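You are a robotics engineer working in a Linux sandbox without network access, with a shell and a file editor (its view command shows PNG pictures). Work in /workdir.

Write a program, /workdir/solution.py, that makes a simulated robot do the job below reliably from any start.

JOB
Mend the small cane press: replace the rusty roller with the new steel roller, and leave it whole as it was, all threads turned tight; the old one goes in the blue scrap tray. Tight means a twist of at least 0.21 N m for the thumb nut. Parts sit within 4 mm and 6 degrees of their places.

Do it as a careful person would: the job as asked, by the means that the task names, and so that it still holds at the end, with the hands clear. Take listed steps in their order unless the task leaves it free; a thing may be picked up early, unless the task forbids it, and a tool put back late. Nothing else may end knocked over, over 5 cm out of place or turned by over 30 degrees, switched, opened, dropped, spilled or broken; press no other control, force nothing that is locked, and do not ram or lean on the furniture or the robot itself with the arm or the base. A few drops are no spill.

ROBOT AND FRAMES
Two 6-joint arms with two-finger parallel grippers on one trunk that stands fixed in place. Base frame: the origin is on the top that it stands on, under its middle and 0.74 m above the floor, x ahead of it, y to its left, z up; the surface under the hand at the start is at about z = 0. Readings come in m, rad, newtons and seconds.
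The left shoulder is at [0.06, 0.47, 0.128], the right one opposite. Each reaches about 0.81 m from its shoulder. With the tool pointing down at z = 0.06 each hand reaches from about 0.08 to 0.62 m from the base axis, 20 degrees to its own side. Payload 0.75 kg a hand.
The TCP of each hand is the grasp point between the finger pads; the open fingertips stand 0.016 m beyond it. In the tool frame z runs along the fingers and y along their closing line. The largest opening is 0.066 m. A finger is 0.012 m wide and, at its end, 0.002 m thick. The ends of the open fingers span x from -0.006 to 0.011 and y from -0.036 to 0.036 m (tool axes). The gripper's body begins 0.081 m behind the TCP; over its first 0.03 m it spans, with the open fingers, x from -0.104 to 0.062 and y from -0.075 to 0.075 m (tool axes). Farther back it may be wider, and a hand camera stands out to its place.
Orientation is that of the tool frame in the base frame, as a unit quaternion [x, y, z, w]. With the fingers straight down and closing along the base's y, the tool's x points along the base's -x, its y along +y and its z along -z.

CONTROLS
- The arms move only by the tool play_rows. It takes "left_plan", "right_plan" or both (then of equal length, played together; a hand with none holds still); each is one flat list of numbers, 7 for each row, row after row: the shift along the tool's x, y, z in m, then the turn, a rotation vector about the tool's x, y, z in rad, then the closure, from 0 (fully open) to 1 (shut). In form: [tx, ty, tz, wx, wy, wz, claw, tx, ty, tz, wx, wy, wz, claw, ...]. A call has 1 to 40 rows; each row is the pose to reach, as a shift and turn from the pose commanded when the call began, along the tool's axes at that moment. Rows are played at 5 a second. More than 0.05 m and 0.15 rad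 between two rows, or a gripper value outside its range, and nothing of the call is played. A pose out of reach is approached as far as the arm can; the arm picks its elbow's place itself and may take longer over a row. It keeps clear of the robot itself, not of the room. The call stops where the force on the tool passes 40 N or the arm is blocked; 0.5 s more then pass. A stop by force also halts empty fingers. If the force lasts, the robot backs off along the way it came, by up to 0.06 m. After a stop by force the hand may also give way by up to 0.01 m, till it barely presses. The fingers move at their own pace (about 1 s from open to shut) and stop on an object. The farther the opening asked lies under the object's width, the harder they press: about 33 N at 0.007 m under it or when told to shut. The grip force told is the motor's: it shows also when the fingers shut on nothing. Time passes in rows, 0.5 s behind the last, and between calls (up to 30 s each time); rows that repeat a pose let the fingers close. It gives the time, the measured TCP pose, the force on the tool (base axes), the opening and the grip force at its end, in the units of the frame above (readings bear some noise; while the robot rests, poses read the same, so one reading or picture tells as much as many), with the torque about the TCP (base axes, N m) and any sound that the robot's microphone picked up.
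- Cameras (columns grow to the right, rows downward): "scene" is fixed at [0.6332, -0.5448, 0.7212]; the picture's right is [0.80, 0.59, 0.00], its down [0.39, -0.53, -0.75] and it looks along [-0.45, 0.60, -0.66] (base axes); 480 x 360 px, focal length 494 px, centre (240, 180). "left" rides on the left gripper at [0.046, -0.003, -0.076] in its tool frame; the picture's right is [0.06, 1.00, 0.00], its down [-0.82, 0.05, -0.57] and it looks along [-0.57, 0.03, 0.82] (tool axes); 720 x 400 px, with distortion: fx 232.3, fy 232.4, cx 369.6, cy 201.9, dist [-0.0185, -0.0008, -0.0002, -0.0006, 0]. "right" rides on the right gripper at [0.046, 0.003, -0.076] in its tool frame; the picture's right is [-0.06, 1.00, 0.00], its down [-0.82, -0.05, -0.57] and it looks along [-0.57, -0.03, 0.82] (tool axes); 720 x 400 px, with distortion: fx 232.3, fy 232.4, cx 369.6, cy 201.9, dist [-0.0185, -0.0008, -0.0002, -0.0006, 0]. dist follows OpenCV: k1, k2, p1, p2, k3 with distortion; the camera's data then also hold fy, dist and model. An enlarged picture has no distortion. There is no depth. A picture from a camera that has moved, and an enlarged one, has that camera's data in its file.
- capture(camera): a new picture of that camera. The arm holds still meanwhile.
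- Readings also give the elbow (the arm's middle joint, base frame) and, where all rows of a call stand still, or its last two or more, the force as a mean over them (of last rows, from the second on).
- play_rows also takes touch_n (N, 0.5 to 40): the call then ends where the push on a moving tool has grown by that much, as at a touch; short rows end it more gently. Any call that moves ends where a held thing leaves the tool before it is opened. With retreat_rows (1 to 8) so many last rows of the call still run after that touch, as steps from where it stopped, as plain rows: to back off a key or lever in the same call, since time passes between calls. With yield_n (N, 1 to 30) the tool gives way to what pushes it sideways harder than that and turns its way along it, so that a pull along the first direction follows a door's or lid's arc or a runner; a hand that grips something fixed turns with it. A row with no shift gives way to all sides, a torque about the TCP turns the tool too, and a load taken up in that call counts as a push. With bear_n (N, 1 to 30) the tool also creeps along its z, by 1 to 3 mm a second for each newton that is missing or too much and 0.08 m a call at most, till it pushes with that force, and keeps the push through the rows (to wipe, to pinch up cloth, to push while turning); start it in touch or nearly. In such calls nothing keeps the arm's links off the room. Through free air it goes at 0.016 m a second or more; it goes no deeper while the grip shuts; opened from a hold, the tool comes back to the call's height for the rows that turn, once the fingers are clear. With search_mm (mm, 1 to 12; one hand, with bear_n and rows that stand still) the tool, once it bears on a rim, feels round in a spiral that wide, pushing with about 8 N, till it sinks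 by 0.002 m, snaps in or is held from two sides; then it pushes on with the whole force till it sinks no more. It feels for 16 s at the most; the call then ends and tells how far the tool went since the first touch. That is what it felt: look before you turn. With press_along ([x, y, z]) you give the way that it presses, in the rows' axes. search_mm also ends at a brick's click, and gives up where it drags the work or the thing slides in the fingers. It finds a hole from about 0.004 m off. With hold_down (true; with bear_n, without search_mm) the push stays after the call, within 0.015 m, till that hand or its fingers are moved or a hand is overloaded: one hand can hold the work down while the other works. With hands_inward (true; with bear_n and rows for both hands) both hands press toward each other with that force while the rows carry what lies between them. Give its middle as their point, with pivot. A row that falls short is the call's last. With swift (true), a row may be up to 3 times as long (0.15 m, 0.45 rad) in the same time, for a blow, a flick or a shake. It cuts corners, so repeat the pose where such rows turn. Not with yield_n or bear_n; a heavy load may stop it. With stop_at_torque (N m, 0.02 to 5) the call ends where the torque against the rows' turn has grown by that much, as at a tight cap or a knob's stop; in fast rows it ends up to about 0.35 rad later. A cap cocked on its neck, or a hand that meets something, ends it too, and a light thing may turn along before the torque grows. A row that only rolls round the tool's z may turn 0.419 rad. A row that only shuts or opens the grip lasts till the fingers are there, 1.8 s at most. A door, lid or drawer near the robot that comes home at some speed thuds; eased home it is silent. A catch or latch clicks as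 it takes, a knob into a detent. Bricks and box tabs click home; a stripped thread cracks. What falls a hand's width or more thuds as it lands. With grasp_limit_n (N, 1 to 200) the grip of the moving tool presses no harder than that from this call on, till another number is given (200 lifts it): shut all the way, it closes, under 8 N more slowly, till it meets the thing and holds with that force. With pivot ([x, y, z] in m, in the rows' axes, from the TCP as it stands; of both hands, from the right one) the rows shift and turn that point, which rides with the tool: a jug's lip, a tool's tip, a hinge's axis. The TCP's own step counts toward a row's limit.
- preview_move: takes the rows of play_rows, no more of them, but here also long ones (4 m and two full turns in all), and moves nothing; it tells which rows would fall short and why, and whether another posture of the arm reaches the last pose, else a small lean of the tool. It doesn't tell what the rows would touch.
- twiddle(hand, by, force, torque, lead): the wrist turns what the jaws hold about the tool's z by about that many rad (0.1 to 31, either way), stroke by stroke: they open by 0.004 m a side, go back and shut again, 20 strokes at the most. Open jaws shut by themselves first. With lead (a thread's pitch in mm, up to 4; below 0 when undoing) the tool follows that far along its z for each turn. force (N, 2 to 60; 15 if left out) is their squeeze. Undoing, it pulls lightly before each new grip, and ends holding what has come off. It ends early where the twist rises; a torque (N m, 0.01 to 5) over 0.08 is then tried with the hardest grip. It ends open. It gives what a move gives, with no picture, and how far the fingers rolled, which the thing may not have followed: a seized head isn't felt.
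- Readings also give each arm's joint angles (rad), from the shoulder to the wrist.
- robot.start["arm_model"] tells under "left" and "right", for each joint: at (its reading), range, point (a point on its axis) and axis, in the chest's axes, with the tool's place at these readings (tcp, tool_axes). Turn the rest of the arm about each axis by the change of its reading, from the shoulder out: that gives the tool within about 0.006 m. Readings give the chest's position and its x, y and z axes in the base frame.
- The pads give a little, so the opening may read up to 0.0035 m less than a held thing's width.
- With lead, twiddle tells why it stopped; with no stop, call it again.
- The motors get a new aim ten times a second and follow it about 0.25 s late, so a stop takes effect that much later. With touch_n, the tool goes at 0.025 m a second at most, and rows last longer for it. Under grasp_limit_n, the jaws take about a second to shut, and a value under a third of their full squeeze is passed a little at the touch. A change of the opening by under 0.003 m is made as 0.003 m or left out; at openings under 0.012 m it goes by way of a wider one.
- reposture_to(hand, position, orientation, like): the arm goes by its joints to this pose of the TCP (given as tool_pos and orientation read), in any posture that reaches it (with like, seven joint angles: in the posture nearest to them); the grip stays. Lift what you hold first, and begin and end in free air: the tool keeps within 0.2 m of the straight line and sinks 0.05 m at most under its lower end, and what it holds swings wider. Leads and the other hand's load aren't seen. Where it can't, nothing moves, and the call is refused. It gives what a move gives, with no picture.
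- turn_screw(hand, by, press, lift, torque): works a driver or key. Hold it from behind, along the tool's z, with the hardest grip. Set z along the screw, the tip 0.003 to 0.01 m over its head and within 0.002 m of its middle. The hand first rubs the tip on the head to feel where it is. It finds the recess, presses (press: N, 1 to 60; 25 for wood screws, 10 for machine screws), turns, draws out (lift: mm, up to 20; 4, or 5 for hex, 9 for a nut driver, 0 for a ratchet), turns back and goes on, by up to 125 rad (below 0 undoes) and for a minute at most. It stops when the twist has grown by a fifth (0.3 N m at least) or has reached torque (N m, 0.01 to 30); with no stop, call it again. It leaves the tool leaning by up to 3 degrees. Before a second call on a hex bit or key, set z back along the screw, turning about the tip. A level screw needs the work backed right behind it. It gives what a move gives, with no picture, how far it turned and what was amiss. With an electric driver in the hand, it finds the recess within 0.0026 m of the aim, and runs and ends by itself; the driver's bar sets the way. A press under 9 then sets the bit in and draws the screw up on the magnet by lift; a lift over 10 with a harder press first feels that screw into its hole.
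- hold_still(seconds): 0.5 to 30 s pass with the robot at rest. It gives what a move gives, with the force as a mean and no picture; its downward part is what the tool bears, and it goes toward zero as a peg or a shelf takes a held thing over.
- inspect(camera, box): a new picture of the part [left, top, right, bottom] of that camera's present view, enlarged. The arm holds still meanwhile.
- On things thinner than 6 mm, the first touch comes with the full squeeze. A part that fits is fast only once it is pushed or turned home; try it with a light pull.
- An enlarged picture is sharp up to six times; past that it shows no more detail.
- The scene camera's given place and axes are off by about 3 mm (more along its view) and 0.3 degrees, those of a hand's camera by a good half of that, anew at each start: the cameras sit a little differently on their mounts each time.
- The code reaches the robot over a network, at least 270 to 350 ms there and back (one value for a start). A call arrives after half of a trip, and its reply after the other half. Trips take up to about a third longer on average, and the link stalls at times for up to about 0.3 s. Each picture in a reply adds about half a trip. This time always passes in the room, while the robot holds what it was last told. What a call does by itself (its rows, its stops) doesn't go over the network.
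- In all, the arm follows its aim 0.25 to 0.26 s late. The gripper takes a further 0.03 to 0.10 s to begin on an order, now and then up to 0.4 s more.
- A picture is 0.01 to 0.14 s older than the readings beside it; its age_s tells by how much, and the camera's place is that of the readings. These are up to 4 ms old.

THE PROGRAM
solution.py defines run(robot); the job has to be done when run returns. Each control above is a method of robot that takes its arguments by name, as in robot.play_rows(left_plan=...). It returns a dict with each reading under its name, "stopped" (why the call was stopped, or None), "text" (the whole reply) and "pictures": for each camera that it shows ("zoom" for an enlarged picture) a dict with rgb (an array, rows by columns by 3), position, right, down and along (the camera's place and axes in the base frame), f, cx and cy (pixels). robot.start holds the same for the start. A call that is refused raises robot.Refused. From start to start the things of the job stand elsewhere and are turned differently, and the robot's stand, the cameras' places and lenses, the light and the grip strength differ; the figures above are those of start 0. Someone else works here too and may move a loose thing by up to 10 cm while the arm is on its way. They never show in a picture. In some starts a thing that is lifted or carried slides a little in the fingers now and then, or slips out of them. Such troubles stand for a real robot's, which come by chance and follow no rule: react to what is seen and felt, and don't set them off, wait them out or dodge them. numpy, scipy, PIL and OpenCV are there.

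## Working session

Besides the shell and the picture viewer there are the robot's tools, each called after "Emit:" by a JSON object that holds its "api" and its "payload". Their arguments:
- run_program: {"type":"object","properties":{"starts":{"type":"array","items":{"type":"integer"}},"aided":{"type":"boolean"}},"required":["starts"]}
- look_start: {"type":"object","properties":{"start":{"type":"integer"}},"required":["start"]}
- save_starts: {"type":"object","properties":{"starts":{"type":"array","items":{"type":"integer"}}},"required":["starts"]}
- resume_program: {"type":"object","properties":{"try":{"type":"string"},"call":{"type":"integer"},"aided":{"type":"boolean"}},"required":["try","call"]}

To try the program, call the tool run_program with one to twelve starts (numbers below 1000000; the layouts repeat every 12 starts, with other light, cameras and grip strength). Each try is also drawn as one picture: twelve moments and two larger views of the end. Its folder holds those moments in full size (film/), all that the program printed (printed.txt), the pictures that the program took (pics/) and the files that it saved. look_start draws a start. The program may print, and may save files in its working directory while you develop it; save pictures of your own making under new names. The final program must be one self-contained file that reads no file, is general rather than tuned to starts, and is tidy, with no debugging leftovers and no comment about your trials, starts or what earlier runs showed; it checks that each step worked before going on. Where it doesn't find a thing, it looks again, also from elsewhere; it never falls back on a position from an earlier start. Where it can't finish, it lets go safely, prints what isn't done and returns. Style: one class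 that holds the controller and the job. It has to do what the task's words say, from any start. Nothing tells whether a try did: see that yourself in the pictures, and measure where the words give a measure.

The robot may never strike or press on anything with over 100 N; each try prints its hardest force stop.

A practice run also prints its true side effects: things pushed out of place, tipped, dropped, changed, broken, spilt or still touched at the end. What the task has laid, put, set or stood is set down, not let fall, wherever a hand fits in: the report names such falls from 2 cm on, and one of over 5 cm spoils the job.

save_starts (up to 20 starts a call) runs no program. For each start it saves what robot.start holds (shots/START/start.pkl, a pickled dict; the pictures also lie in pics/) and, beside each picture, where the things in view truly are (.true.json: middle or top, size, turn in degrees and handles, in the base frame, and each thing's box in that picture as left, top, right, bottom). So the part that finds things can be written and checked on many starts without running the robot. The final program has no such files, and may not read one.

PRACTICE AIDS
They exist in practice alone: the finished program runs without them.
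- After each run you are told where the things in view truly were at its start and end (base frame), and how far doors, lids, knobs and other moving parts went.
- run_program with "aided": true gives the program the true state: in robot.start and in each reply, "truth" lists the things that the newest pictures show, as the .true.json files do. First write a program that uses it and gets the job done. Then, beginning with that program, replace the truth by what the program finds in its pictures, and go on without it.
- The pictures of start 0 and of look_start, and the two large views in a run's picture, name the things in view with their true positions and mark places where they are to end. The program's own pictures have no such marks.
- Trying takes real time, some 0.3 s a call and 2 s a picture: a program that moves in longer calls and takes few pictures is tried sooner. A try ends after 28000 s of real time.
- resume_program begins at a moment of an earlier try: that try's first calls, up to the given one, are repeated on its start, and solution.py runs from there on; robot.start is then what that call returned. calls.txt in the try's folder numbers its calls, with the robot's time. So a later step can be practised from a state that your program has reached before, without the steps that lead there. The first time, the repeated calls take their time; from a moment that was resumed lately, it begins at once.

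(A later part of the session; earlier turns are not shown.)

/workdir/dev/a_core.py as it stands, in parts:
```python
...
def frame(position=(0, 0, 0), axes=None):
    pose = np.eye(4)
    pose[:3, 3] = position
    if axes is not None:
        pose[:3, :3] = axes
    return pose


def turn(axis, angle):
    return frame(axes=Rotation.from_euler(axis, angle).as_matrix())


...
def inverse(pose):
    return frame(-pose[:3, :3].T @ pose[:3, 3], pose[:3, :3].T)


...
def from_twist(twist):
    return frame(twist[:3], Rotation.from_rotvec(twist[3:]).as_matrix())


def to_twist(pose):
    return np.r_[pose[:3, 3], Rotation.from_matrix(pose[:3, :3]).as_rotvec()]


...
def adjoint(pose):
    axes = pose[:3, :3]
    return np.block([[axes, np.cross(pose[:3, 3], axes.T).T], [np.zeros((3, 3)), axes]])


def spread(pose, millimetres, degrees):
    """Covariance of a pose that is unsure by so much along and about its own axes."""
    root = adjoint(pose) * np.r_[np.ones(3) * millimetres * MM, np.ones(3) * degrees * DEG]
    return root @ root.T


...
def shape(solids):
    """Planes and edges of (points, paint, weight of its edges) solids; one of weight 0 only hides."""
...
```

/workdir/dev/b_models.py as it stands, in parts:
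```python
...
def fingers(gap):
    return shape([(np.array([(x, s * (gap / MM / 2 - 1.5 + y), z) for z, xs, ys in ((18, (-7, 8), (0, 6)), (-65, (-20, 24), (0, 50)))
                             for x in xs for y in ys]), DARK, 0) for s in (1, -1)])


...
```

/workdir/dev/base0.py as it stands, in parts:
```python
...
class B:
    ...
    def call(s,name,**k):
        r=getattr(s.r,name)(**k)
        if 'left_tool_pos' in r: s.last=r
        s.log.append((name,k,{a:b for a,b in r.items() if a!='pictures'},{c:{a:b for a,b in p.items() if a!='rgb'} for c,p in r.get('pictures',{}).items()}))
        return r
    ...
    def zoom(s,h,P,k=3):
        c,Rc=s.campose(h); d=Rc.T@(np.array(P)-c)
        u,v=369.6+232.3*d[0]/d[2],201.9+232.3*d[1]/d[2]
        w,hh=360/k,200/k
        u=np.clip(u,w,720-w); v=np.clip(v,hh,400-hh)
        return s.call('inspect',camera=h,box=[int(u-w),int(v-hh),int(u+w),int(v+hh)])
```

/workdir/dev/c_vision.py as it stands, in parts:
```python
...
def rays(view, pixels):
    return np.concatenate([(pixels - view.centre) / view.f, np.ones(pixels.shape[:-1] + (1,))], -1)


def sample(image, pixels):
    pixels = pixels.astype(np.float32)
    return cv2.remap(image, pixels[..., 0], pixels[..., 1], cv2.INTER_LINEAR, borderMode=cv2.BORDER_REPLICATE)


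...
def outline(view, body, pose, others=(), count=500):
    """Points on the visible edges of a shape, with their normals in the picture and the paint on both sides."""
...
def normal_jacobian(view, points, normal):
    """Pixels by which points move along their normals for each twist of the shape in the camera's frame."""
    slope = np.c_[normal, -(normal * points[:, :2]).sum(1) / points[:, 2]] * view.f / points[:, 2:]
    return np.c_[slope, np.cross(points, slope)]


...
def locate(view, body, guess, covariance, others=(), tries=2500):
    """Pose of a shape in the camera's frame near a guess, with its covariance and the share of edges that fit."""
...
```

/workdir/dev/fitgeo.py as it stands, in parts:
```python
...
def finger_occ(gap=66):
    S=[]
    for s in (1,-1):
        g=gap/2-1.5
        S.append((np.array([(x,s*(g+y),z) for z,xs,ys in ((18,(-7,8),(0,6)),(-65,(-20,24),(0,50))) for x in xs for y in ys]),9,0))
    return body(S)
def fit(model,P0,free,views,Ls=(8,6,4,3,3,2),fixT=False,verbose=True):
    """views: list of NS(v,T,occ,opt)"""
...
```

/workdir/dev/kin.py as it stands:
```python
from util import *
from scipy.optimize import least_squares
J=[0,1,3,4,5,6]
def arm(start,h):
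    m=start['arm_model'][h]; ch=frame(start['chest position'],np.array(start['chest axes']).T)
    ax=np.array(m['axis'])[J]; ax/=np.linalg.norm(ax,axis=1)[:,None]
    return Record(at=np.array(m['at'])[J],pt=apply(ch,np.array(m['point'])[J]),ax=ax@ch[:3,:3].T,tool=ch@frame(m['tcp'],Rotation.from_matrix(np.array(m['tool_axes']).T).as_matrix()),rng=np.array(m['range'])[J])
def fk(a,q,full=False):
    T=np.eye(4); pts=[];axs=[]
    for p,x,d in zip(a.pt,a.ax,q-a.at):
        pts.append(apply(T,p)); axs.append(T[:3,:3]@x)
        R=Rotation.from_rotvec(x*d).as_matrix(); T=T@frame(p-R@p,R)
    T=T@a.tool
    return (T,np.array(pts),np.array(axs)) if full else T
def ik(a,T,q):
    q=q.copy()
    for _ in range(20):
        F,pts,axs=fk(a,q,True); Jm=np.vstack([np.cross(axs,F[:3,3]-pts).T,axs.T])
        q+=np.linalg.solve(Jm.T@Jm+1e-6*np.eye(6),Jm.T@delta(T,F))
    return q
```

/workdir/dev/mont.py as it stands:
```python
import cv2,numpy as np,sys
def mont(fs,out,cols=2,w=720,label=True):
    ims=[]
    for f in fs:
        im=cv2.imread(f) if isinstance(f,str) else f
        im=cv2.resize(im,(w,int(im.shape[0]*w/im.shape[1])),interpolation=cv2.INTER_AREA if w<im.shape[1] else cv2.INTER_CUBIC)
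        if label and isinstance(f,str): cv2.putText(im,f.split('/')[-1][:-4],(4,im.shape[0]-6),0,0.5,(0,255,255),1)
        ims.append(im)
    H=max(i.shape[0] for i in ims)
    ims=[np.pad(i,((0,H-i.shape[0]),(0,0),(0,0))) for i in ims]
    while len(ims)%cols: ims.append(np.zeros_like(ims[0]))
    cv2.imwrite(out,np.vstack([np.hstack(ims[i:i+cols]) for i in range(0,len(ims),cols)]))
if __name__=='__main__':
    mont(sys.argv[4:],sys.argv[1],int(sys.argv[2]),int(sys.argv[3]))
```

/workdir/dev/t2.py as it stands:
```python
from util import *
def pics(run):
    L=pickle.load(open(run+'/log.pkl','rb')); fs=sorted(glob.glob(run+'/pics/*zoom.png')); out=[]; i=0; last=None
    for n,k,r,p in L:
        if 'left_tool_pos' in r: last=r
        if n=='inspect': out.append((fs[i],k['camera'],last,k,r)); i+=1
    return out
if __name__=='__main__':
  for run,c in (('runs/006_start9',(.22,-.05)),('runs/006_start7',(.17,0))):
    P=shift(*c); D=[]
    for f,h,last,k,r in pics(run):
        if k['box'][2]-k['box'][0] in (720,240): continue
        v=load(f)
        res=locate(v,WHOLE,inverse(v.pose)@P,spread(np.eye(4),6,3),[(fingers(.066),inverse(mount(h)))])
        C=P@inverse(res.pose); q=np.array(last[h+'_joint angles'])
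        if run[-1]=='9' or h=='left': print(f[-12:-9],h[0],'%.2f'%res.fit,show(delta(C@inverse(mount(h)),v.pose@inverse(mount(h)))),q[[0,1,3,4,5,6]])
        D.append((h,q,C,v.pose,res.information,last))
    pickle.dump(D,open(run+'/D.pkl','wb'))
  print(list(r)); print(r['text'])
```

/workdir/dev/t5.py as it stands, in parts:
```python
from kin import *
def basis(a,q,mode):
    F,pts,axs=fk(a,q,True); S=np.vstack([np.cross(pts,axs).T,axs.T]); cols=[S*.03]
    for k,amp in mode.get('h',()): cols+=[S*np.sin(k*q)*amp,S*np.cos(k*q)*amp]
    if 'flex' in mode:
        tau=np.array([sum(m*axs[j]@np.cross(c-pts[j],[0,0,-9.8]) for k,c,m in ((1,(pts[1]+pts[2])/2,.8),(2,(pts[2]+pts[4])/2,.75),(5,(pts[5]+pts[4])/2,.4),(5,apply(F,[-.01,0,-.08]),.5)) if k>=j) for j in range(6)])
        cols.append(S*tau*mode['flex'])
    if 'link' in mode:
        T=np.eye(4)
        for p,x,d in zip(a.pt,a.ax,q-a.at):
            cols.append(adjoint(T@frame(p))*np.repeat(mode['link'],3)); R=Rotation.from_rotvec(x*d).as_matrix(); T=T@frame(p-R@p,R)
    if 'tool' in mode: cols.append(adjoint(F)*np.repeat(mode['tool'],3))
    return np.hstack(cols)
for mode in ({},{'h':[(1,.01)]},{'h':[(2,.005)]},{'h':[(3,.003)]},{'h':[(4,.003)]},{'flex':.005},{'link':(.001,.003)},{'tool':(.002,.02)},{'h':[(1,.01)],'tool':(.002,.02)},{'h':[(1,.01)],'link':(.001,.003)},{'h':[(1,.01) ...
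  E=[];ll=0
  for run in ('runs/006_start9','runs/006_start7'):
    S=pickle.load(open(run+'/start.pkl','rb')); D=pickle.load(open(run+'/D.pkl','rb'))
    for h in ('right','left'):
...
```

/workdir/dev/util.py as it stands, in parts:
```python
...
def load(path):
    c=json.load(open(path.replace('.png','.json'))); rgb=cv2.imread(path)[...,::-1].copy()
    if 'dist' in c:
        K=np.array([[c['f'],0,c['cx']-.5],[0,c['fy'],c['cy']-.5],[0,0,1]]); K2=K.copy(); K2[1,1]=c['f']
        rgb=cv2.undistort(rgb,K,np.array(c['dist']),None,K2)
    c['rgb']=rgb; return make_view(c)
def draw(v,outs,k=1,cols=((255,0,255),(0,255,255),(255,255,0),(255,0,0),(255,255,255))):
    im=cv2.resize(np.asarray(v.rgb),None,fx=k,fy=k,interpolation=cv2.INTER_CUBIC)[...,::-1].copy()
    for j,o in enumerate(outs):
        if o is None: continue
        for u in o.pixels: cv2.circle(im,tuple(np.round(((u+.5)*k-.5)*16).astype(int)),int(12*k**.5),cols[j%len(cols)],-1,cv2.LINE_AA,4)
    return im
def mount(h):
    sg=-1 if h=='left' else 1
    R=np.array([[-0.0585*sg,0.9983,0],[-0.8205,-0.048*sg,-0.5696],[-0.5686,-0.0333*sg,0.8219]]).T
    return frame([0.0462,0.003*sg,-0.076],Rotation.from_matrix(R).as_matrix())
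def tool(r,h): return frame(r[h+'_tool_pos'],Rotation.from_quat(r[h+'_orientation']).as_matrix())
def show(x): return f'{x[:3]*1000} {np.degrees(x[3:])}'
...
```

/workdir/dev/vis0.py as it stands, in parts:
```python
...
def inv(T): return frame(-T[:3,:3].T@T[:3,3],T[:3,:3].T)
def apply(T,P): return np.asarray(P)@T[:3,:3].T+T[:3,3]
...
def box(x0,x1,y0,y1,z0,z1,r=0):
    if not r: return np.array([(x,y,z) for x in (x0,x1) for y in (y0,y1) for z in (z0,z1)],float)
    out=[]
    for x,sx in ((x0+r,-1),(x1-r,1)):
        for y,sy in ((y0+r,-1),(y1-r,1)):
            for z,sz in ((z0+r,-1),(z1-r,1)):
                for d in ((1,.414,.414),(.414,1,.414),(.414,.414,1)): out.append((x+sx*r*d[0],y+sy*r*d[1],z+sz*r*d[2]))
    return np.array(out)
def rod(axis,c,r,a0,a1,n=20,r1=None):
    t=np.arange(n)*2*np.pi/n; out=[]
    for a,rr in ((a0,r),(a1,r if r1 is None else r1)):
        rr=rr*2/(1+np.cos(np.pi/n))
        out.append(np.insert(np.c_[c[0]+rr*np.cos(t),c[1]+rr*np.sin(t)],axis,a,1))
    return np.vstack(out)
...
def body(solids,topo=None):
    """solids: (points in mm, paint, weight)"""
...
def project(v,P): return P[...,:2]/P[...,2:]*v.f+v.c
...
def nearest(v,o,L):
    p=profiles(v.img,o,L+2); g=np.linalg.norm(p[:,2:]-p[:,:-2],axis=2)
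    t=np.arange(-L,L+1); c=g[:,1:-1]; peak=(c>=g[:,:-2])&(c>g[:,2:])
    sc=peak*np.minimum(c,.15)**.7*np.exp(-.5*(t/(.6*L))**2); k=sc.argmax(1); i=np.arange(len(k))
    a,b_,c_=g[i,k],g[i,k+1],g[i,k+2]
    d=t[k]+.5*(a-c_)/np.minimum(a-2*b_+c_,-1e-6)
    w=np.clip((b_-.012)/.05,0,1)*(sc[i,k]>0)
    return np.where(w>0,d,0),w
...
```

View /workdir/pics/m.png

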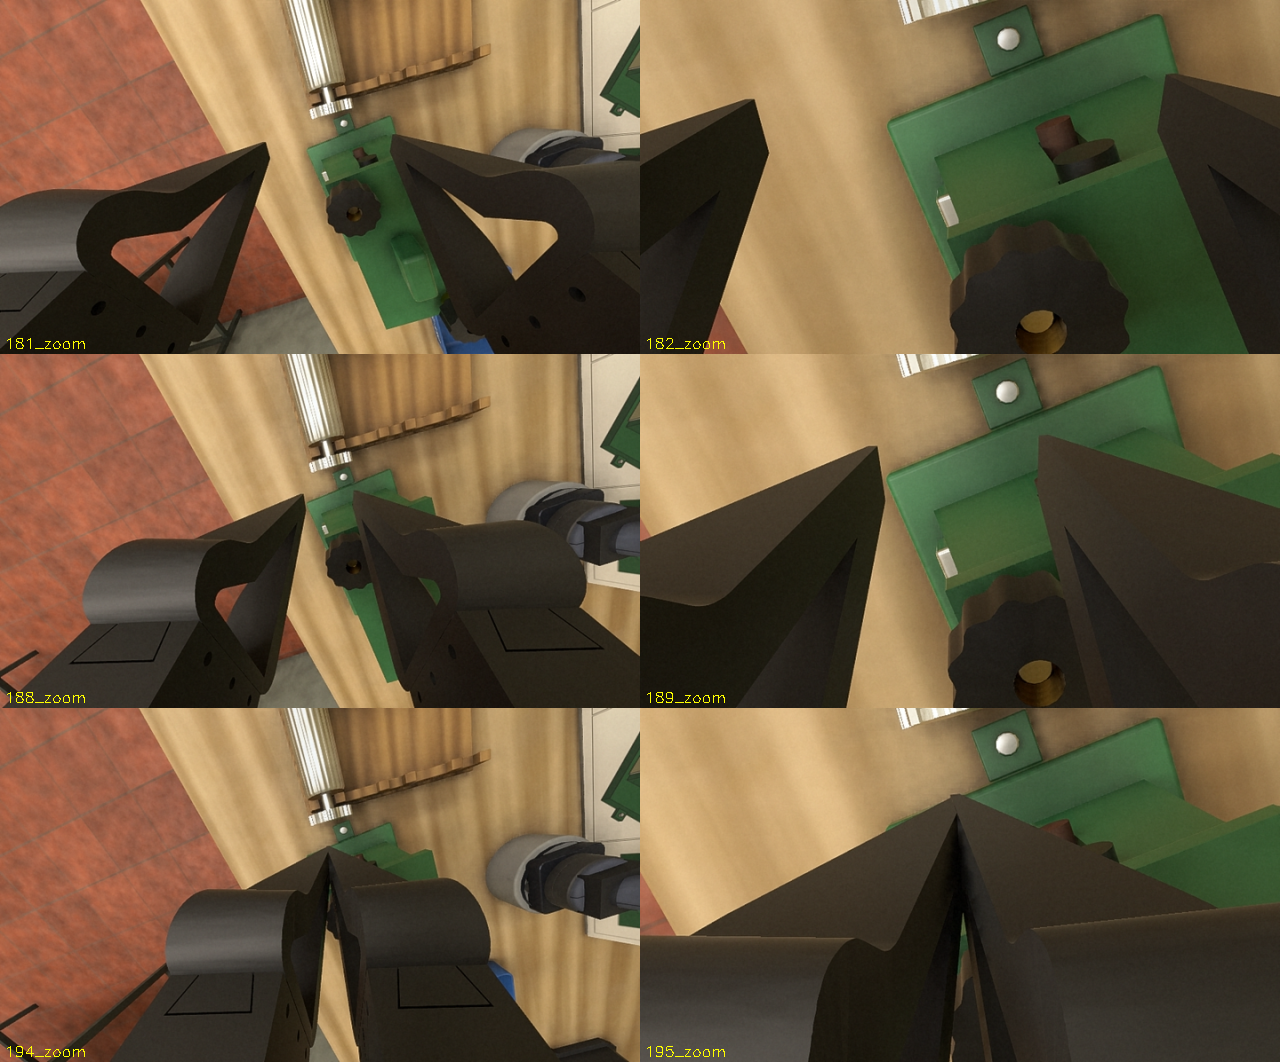

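```bash
cd /workdir; cat > dev/t6.py <<'EOF'
from kin import *
import t2, vis0
from scipy.linalg import block_diag
src=open('dev/t5.py').read(); exec(src[src.index('def basis'):src.index('for mode in')])
# nominal mount from picture pose vs readings
M={'left':[],'right':[]}; groups=[]
for run in ('runs/006_start9','runs/006_start7'):
    S=pickle.load(open(run+'/start.pkl','rb')); D=pickle.load(open(run+'/D.pkl','rb'))
    for h in ('right','left'):
        a=arm(S,h); d=[x for x in D if x[0]==h]
        M[h].append(np.mean([to_twist(inverse(mount(h))@inverse(tool(x[5],h))@x[3]) for x in d],0))
        A=[];y=[];W=[]
        for _,q,C,Cr,I,last in d[10:]:
            B=basis(a,q[J],{'link':(.0005,.003)}); B=B[:,:-6]
            A.append(np.hstack([adjoint(inverse(Cr))@B,np.diag([.002]*3+[.003]*3)])); y.append(to_twist(inverse(Cr)@C)); W.append(np.linalg.inv(I*16+np.eye(6))+np.diag([.0001]*3+[.0005]*3)**2)
        A=np.vstack(A); K=A@A.T+block_diag(*W); x=A.T@np.linalg.solve(K,np.concatenate(y)); P=np.eye(len(x))-A.T@np.linalg.solve(K,A)
        sc=np.array([.002]*3+[.003]*3); e=x[-6:]*sc; R=mount(h)[:3,:3]
        print(run,h,'cam err in tool axes',R@e[:3]*1000,np.sqrt(np.diag(R@(P[-6:-3,-6:-3]*4e-6)@R.T))*1000,np.degrees(e[3:]))
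        groups.append((run,h,e,P[-6:,-6:]*np.outer(sc,sc)))
for i in range(12):
    S=pickle.load(open(f'shots/{i}/start.pkl','rb'))
    for h in M:
        p=S['pictures'][h]; C=frame(p['position'],Rotation.from_matrix(np.array([p['right'],p['down'],p['along']]).T).as_matrix())
        M[h].append(to_twist(inverse(mount(h))@inverse(tool(S,h))@C))
for h in M: print(h,show(np.mean(M[h][2:],0)),'sd',show(np.std(M[h][2:],0)),'| runs',show(M[h][0]),show(M[h][1]))
print([show(m) for m in M['right'][2:6]])
pickle.dump(groups,open('dev/groups.pkl','wb'))
EOF
python3 dev/t6.py; cat shots/{0,1,2}/pics/000_right.json
```

```text
runs/006_start9 right cam err in tool axes [ 1.2389 -0.0626 -1.8147] [0.1534 0.2058 0.6196] [0.1065 0.0781 0.028 ]
runs/006_start9 left cam err in tool axes [ 0.8552  1.2465 -2.5648] [0.1384 0.1886 0.6705] [0.1262 0.0847 0.0442]
runs/006_start7 right cam err in tool axes [ 0.4336  0.0403 -1.012 ] [0.152  0.2022 0.6386] [0.2689 0.0941 0.0099]
runs/006_start7 left cam err in tool axes [-0.9388 -0.8277 -0.8708] [0.1405 0.1974 0.6409] [ 0.1427 -0.1859 -0.1385]
left [ 0.2583  0.1525 -0.6259] [-0.4017  0.0133 -0.0678] sd [0.471  0.3945 0.3437] [0.0718 0.0654 0.0331] | runs [ 0.9749  0.1264 -0.6026] [-0.3514 -0.0382 -0.0819] [-0.1913 -0.2378 -0.8547] [-0.4538  0.0588  0.008 ]
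right [-0.2508 -0.3653  0.0642] [-0.3928 -0.0606  0.0537] sd [0.2977 0.33   0.1846] [0.0525 0.0537 0.0707] | runs [ 0.1282 -0.3803  0.0545] [-0.3923 -0.0262  0.1459] [-0.4784 -0.6361 -0.0612] [-0.3243 -0.1001  0.0208]
['[-0.1739 -0.3103  0.2048] [-0.3185 -0.0321  0.1402]', '[-0.1771 -0.6393  0.2285] [-0.3816  0.0043  0.0294]', '[-0.2887 -0.6974  0.0617] [-0.4185 -0.1027 -0.043 ]', '[-0.7349 -0.3169 -0.2709] [-0.4433 -0.0152  0.0982]']
{"position": [0.2212, -0.1093, 0.4004], "right": [0.0588, 0.9983, -0.0094], "down": [0.8207, -0.0429, 0.5697], "along": [0.5683, -0.0412, -0.8218], "f": 232.3, "cx": 369.6, "cy": 201.9, "fy": 232.4, "dist": [-0.0185, -0.0008, -0.0002, -0.0006, 0], "model": "radial", "age_s": 0.054}{"position": [0.2354, -0.2113, 0.4012], "right": [0.0588, 0.9982, -0.0061], "down": [0.8213, -0.0449, 0.5688], "along": [0.5675, -0.0385, -0.8224], "f": 232.3, "cx": 369.6, "cy": 201.9, "fy": 232.4, "dist": [-0.0185, -0.0008, -0.0002, -0.0006, 0], "model": "radial", "age_s": 0.028}{"position": [0.2279, -0.0932, 0.4001], "right": [0.0588, 0.9982, -0.0122], "down": [0.8198, -0.0413, 0.5711], "along": [0.5696, -0.0437, -0.8208], "f": 232.3, "cx": 369.6, "cy": 201.9, "fy": 232.4, "dist": [-0.0185, -0.0008, -0.0002, -0.0006, 0], "model": "radial", "age_s": 0.019}
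```

```bash
cd /workdir; python3 - <<'EOF'
s=open('dev/util.py').read()
a=s.index('def mount'); b=s.index('def tool')
s=s[:a]+'''def mount(h):
    sg=-1 if h=='left' else 1
    return frame([0.0464,0.0028*sg,-0.0761])@turn('z',np.radians(90+3.36*sg))@turn('x',np.radians(-35.08))
'''+s[b:]
open('dev/util.py','w').write(s)
EOF
cat > dev/t7.py <<'EOF'
from util import *
import t2, vis0, fitgeo
print(mount('right')[:3,:3].T)
P0=dict(zt=16,xa=-4.5,xb=6.,t=2.,y0=0.,xc=-11.,xd=12.,yi=2.,yo=20.)
def solids(p,gap):
    p=Record(**p); out=[]
    for s in (1,-1):
        g=gap*500
        out.append((np.array([(x,s*(g+y),z) for z,xs,ys in ((p.zt,(p.xa,p.xb),(p.y0,p.y0+p.t)),(-25,(p.xc,p.xd),(p.yi,p.yo))) for x in xs for y in ys]),DARK,1))
    return out
def occ(gap): return [(np.array([(x,s*(gap*500+y),z) for z,xs,ys in ((-22,(-16,21),(-1,30)),(-65,(-20,26),(-1,52))) for x in xs for y in ys]),DARK,0) for s in (1,-1)]
G=pickle.load(open('dev/groups.pkl','rb')); views=[]; groups=[]
for run,h,e,C in G:
    R=mount(h)[:3,:3]; e=e.copy(); t=R@e[:3]; t[2]=0; e[:3]=R.T@t; C=np.zeros((6,6)); C[:3,:3]=R.T@np.diag([.0003,.0003,.0015])**2@R; C[3:,3:]=np.eye(3)*.003**2; e[3:]=0
    groups.append(Record(h=h,e0=e,e=e.copy(),C=C))
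    for f,hh,last,k,r in t2.pics(run):
        if hh==h and k['box'][2]-k['box'][0] in (720,240) and last[h+'_finger_gap']>.02: views.append(Record(v=vis0.load(f),g=len(groups)-1,gap=last[h+'_finger_gap']))
for i in range(12):
    for h in ('left','right'):
        groups.append(Record(h=h,e0=np.zeros(6),e=np.zeros(6),C=np.diag([.0012]*3+[.003]*3)**2)); views.append(Record(v=vis0.load(f'shots/{i}/pics/000_{h}.png'),g=len(groups)-1,gap=.066))
P=dict(P0); free=list(P); nf=len(free)
for L in (12,10,8,6,4,3,2,2):
    H=np.zeros((nf+6*len(groups),)*2); bb=np.zeros(len(H)); meds=[]
    for w in views:
        g=groups[w.g]; T=inverse(mount(g.h)@from_twist(g.e)); S=solids(P,w.gap); b=vis0.body(S+occ(w.gap)); V0=np.vstack([s[0] for s in S]); dV=[]
        for k in free:
            Q=dict(P); Q[k]+=.01; dV.append((np.vstack([s[0] for s in solids(Q,w.gap)])-V0)/.01)
        dV=np.array(dV); o=vis0.outline(w.v,b,T,[(b,T)],3); m=(o.paint==-1).any(1); o=Record(**{k:x[m] for k,x in vars(o).items()}); w.o=o
        d,c=vis0.nearest(w.v,o,L); Jb=vis0.jac(w.v,o,T)
        dP=dV[:,b.edges[o.e,0]]*(1-o.fr)[:,None]+dV[:,b.edges[o.e,1]]*o.fr[:,None]
        A=np.zeros((len(d),len(H))); A[:,:nf]=np.einsum('kni,ni->nk',dP,Jb[:,:3])/1000; A[:,nf+6*w.g:nf+6*w.g+6]=-normal_jacobian(w.v,o.P,o.n)
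        ww=c/(1+(d/(L*.4))**2)**2; H+=A.T@(A*ww[:,None]); bb+=A.T@(ww*d); meds.append(np.median(np.abs(d[c>.3])))
    H[:nf,:nf]+=np.eye(nf)*.3
    for i,g in enumerate(groups):
        s=slice(nf+6*i,nf+6*i+6); K=np.linalg.inv(g.C); H[s,s]+=K; bb[s]-=K@(g.e-g.e0)
    x=np.linalg.solve(H,bb)
    for k,dx in zip(free,x): P[k]+=dx
    for i,g in enumerate(groups): g.e=g.e+x[nf+6*i:][:6]
np.set_printoptions(precision=2)
print({k:round(float(v),2) for k,v in P.items()},np.array(meds))
E=np.array([mount(g.h)[:3,:3]@g.e[:3] for g in groups])*1000; print(E[:4],E[4:].mean(0),E[4:].std(0))
mont([vis0.draw(w.v,[w.o]) for w in [views[i] for i in (0,1,5,-1)]],'pics/m.png',2,640)
EOF
python3 dev/t7.py
```

```text
[[-0.0586  0.9983  0.    ]
 [-0.8169 -0.048  -0.5747]
 [-0.5737 -0.0337  0.8184]]
{'zt': 16.3, 'xa': -0.03, 'xb': 6.86, 't': 1.92, 'y0': -0.19, 'xc': -15.75, 'xd': 21.09, 'yi': 5.53, 'yo': -6.43} [0.69 0.14 1.59 1.09 1.05 0.83 0.38 0.1  0.79 0.24 0.87 0.57 1.01 0.41 0.84 0.24 1.04 0.32 0.73 0.43 0.55 0.82 0.59 0.24 1.01 0.33 1.47 0.79 0.8  0.73 0.89 0.25 0.91
 0.68 0.48 0.65 0.65 0.39 0.65 0.47 0.76 0.85 1.08 0.5  0.83 0.22 1.23 0.29 0.55 0.71 0.72 0.48 0.29 0.79 0.35 0.14]
[[ 1.63 -0.31  0.21]
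 [ 1.47  1.25 -1.73]
 [ 0.95 -0.34  0.4 ]
 [-0.54 -0.9   0.  ]] [-1.26  0.26  0.12] [1.02 1.14 1.22]
```

View /workdir/pics/m.png

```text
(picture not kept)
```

```bash
cd /workdir; python3 - <<'EOF'
import cv2,glob,numpy as np,json
fs=sorted(glob.glob('runs/006_start9/pics/*zoom.png'))
ims=[]
for f in (fs[19],fs[23]):
    im=cv2.imread(f)[130:,:400]; im=(255*(im/255.)**.55).astype(np.uint8); im=cv2.resize(im,None,fx=2,fy=2,interpolation=cv2.INTER_CUBIC)
    ims.append(im); print(f,json.load(open(f[:-3]+'json')))
cv2.imwrite('pics/m.png',np.hstack(ims))
EOF
```

```text
runs/006_start9/pics/181_zoom.png {'position': [0.2403, -0.1579, 0.2677], 'right': [-0.9204, 0.3903, -0.0236], 'down': [0.3705, 0.8897, 0.2669], 'along': [0.1252, 0.2369, -0.9634], 'f': 212.7, 'cx': 369.6, 'cy': 200.9, 'age_s': 0.044}
runs/006_start9/pics/188_zoom.png {'position': [0.2402, -0.1565, 0.2676], 'right': [-0.9178, 0.3963, -0.0247], 'down': [0.3761, 0.8877, 0.2655], 'along': [0.1272, 0.2345, -0.9638], 'f': 212.7, 'cx': 369.6, 'cy': 200.9, 'age_s': 0.037}
```

View /workdir/pics/m.png

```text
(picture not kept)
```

```bash
cd /workdir; cat > dev/t8.py <<'EOF'
from util import *
v=Record(f=212.7,centre=np.array([369.6,200.9]))
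M=mount('right')@from_twist(np.r_[mount('right')[:3,:3].T@[.0012,0,0],0,0,0])
for n,a,b in (('A',(597,61),(682,55)),('B',(607,97),(687,92)),('C',(405,175),(565,165)),('D',(574,124),(668,121)),('E',(445,472),(594,468)),('F',(190,350),(450,343)),('G',(450,509),(593,506)),('J',(487,465),(616,465)),('K',(305,170),(515,159)),('H',(275,167),(440,155)),('L',(130,166),(330,156))):
    ra,rb=[M[:3,:3]@rays(v,np.array(p)/2+[0,130]) for p in (a,b)]
    t=np.linalg.lstsq(np.c_[ra,-rb],[0,-.02005,0],rcond=None)[0]
    onplane=M[:3,3]+ra*(-.033-M[1,3])/ra[1]
    print(n,(M[:3,3]+ra*t[0])*1000,'on pad plane',onplane*1000)
EOF
python3 dev/t8.py
```

```text
A [  7.87 -32.87  16.25] on pad plane [  7.73 -33.    16.58]
B [ -2.12 -33.09  16.98] on pad plane [ -2.   -33.    16.75]
C [ 16.58 -40.29 -35.54] on pad plane [ 21.83 -33.   -42.4 ]
D [  1.02 -35.    -0.17] on pad plane [  3.48 -33.    -4.18]
E [-18.38 -40.23 -55.06] on pad plane [ -7.29 -33.   -58.6 ]
F [ 18.91 -40.21 -58.94] on pad plane [ 23.72 -33.   -61.81]
G [-25.34 -41.57 -57.13] on pad plane [-11.25 -33.   -60.79]
J [-27.96 -40.33 -51.23] on pad plane [-15.12 -33.   -55.46]
K [ 24.98 -39.24 -45.03] on pad plane [ 28.34 -33.   -49.64]
H [ 19.54 -53.8  -36.67] on pad plane [ 29.85 -33.   -51.16]
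L [ 25.51 -57.58 -43.74] on pad plane [ 34.5  -33.   -56.91]
```

```bash
cd /workdir; python3 - <<'EOF'
s=open('dev/t7.py').read()
s=s.replace("P0=dict(zt=16,xa=-4.5,xb=6.,t=2.,y0=0.,xc=-11.,xd=12.,yi=2.,yo=20.)","P0=dict(zt=16.3,xa=-2.5,xb=7.3,t=2.,y0=0.,xc=-22.,xd=17.5,yi=6.3,yo=20.)")
s=s.replace("(-25,(p.xc","(-35,(p.xc").replace("((-22,(-16,21),(-1,30)),(-65,(-20,26),(-1,52)))","((-35,(-23,24),(5,26)),(-62,(-31,28),(5,28)))")
s=s.replace("for L in (12,10,8,6,4,3,2,2):","for L in (12,12,8,6,4,3,2,2):").replace("np.eye(nf)*.3","np.eye(nf)*(1e4 if L>10 else .3)").replace("np.array(meds))","np.median(meds),np.max(meds))")
open('dev/t7.py','w').write(s)
EOF
python3 dev/t7.py | tail -5
```

```text
{'zt': 14.77, 'xa': -1.9, 'xb': 8.07, 't': 1.59, 'y0': -0.06, 'xc': -19.98, 'xd': 17.73, 'yi': 5.0, 'yo': 24.66} 0.12609989196062088 0.9267464727163315
[[ 1.29  0.1  -1.48]
 [ 0.87  1.5  -2.29]
 [ 1.02 -0.   -1.24]
 [-1.19 -1.45 -1.8 ]] [-0.23  0.23 -0.44] [1.4  0.96 2.07]
```

View /workdir/pics/m.png

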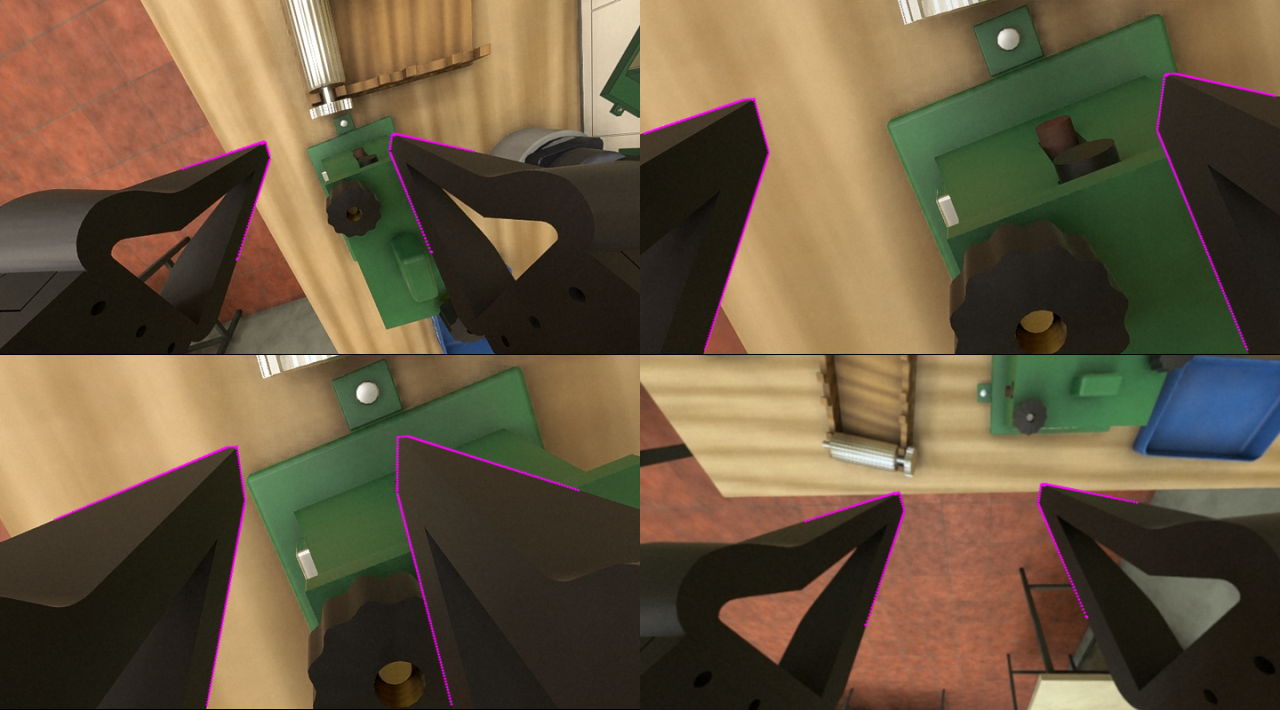

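```bash
cd /workdir
cat > dev/geo1.py <<'EOF'
import sys; sys.path.insert(0,'dev')
from vis0 import *
from fitgeo import *
from mont import mont
P0=dict(pt=5,rx=100,ri=53,ro=63,rz=30,nx=78.5,n2=0,n3=-78.5,g=8.5,pw=12,pz=41,r=22,ry=49,jr=6,j0=-70.6,g0=68.8,g1=78.2,gr=23.5,dy=0,rzc=36,rxc=78.5)
def model(p,raw=False):
    p=NS(**p); S=[(box(-105,105,-68,68,0,p.pt),6,1)]
    for s in (1,-1):
        y=(p.ri*s,p.ro*s); S.append((box(-p.rx,p.rx,*y,p.pt,p.rz),6,1))
        for c in (p.nx,p.n2,p.n3):
            for t in (1,-1): S.append((box(c+t*p.g,c+t*(p.g+p.pw),*y,p.rz,p.pz),6,1))
    c=(p.rxc,p.rzc)
    S+=[(rod(1,c,p.r,-p.ry+p.dy,p.ry+p.dy,24),5,1),(rod(1,c,p.jr,p.j0+p.dy,p.g0+p.dy,16),5,1),(rod(1,c,p.gr,p.g0+p.dy,p.g1+p.dy),5,.3)]
    return S if raw else body(S)
import util
Pr=frame([.144,-.234,0],Rot.from_euler('z',-7,degrees=True).as_matrix()); views=[]
b=util.shape([(s[0],s[1],s[2]) for s in model(P0,True)])
for f,c,yaw,h in [(f'runs/005_start9/pics/{k}_zoom.png',(.144,-.234),-7,'right') for k in ('015','017','020','023')]+[('runs/003_start10/pics/002_zoom.png',(.16,-.251),-1,''),('runs/003_start0/pics/002_zoom.png',(.1,-.215),-24,''),('runs/003_start7/pics/002_zoom.png',(.174,-.248),-16,'')]:
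    Pr=frame([*c,0],Rot.from_euler('z',yaw,degrees=True).as_matrix()); v=load(f); uv=util.load(f)
    occ=[(util.fingers(.066),inv(util.mount(h)))] if h else []
    r=util.locate(uv,b,inv(v.T)@Pr,util.spread(np.eye(4),4,2 if h else .3),occ,6000); print(f,r.fit)
    views.append(NS(v=v,T=r.pose,occ=[(finger_occ(),inv(util.mount(h)))] if h else [],opt={}))
P=fit(model,P0,['pt','rx','ri','ro','rz','nx','n2','n3','g','pw','dy','rxc'],views,(6,6,5,4,3))
P=fit(model,P,[k for k in P0 if k!='pz'],views,(4,3,3,2,2))
mont([draw(w.v,[w.o]) for w in views[:4]],'pics/m.png',2,720)
EOF
python3 dev/geo1.py
```

```text
runs/005_start9/pics/015_zoom.png 0.5208411341365292
runs/005_start9/pics/017_zoom.png 0.3558304398341067
runs/005_start9/pics/020_zoom.png 0.65317999783216
runs/005_start9/pics/023_zoom.png 0.6869936585724759
runs/003_start10/pics/002_zoom.png 0.5110208416283774
runs/003_start0/pics/002_zoom.png 0.5445631864632369
runs/003_start7/pics/002_zoom.png 0.48489542909499966
pt=5.1, rx=99.7, ri=53.4, ro=63.0, rz=29.3, nx=78.7, n2=0.4, n3=-77.7, g=9.2, pw=10.6, dy=0.7, rxc=78.6
med res [0.3, 0.55, 0.23, 0.31, 0.46, 0.75, 0.52]
pt=5.0, rx=99.9, ri=53.3, ro=62.9, rz=29.4, nx=78.5, n2=0.3, n3=-77.8, g=9.1, pw=10.7, r=22.5, ry=49.5, jr=5.7, j0=-70.7, g0=67.6, g1=77.6, gr=23.7, dy=0.5, rzc=36.3, rxc=78.3
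med res [0.27, 0.29, 0.19, 0.23, 0.41, 0.66, 0.49]
```

View /workdir/pics/m.png

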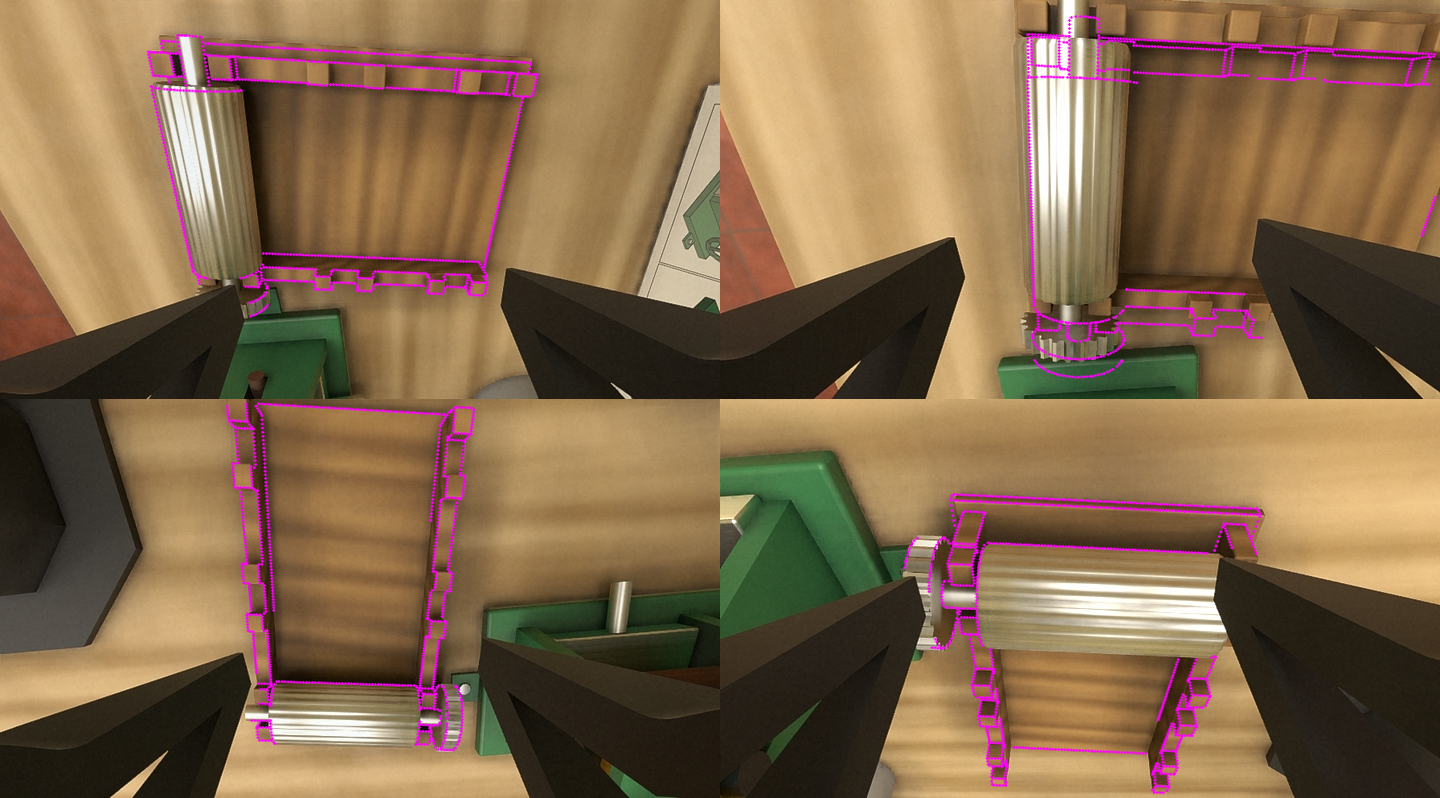

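```bash
cd /workdir
cat > dev/t9.py <<'EOF'
from util import *
ims=[]
for i in (0,1,5,6,10,11):
    v=load(f'shots/{i}/pics/000_scene.png'); X,Y=np.meshgrid(np.arange(-.7,.7,.003),np.arange(-.4,.55,.003))
    P=np.dstack([Y,X,0*X]); im=sample(np.asarray(v.rgb),project(v,apply(inverse(v.pose),P)))[...,::-1].copy()
    for x in (0,.1,.2,.3,.4): cv2.line(im,(0,int((x+.4)/.003)),(25,int((x+.4)/.003)),(0,255,255)); 
    cv2.line(im,(0,int(.8/.003)),(466,int(.8/.003)),(0,255,255)); cv2.line(im,(233,0),(233,15),(0,255,255))
    ims.append(im)
mont(ims,'pics/m.png',3,467)
EOF
python3 dev/t9.py
cat > dev/geo2.py <<'EOF'
import sys; sys.path.insert(0,'dev')
from vis0 import *
from fitgeo import *
P0=dict(ox=65,oy=100,r=10,w=3.5,bx=63,by=98)
def ring(x,y,r,z): return np.array([(sx*(x-r+r*np.cos(a)),sy*(y-r+r*np.sin(a)),z) for sx in (1,-1) for sy in (1,-1) for a in np.linspace(0,np.pi/2,4)])
def model(p,raw=False):
    p=NS(**p); S=[(np.vstack([ring(p.ox,p.oy,p.r,35),ring(p.ox+(p.bx-63),p.oy+(p.bx-63),p.r,0)]),2,1)]
    return S if raw else body(S)
import util,json
b=util.shape(model(P0,True)); views=[]
for i in (0,1,2,4,5,7,8,10,11):
    f=f'shots/{i}/pics/000_scene.png'; t=[t for t in json.load(open(f[:-3]+'true.json'))['things'] if t['name']=='blue scrap tray'][0]
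    v=load(f); G=inv(v.T)@frame([*t['centre'][:2],0],Rot.from_euler('z',t['yaw']-90,degrees=True).as_matrix())
    r=util.locate(util.load(f),b,G,util.spread(np.eye(4),4,.3)+util.spread(G,(5,5,1),(.1,.1,3))); print(i,round(r.fit,2),util.show(util.to_twist(inv(G)@r.pose)))
    views.append(NS(v=v,T=r.pose,occ=[],opt={}))
P=fit(model,P0,['r','bx'],views,(3,3,2,2))
EOF
python3 dev/geo2.py
```

```text
0 0.55 [-0.64 -2.17 -2.22] [-0.09 -0.03 -0.65]
1 0.61 [ 2.6   0.38 -6.05] [ 0.04 -0.22 -0.29]
2 0.5 [ 4.18 -4.91 -7.06] [ 0.05 -0.26 -0.31]
4 0.65 [-0.5   3.07 -5.3 ] [ 0.17 -0.12 -0.89]
5 0.66 [-8.64  6.86  7.52] [0.21 0.19 0.15]
7 0.67 [-5.06 -3.2  -7.92] [ 0.21 -0.1  -0.37]
8 0.54 [ 7.75 -7.28 -3.22] [ 0.1  -0.11 -0.11]
10 0.61 [-1.37 -4.93 -1.6 ] [-0.01 -0.03 -0.41]
11 0.73 [-3.8  -2.18 -5.68] [ 0.04 -0.12 -1.06]
r=10.1?, bx=60.5
med res [0.64, 0.13, 0.11, 0.14, 0.17, 0.1, 0.15, 0.1, 0.1]
```

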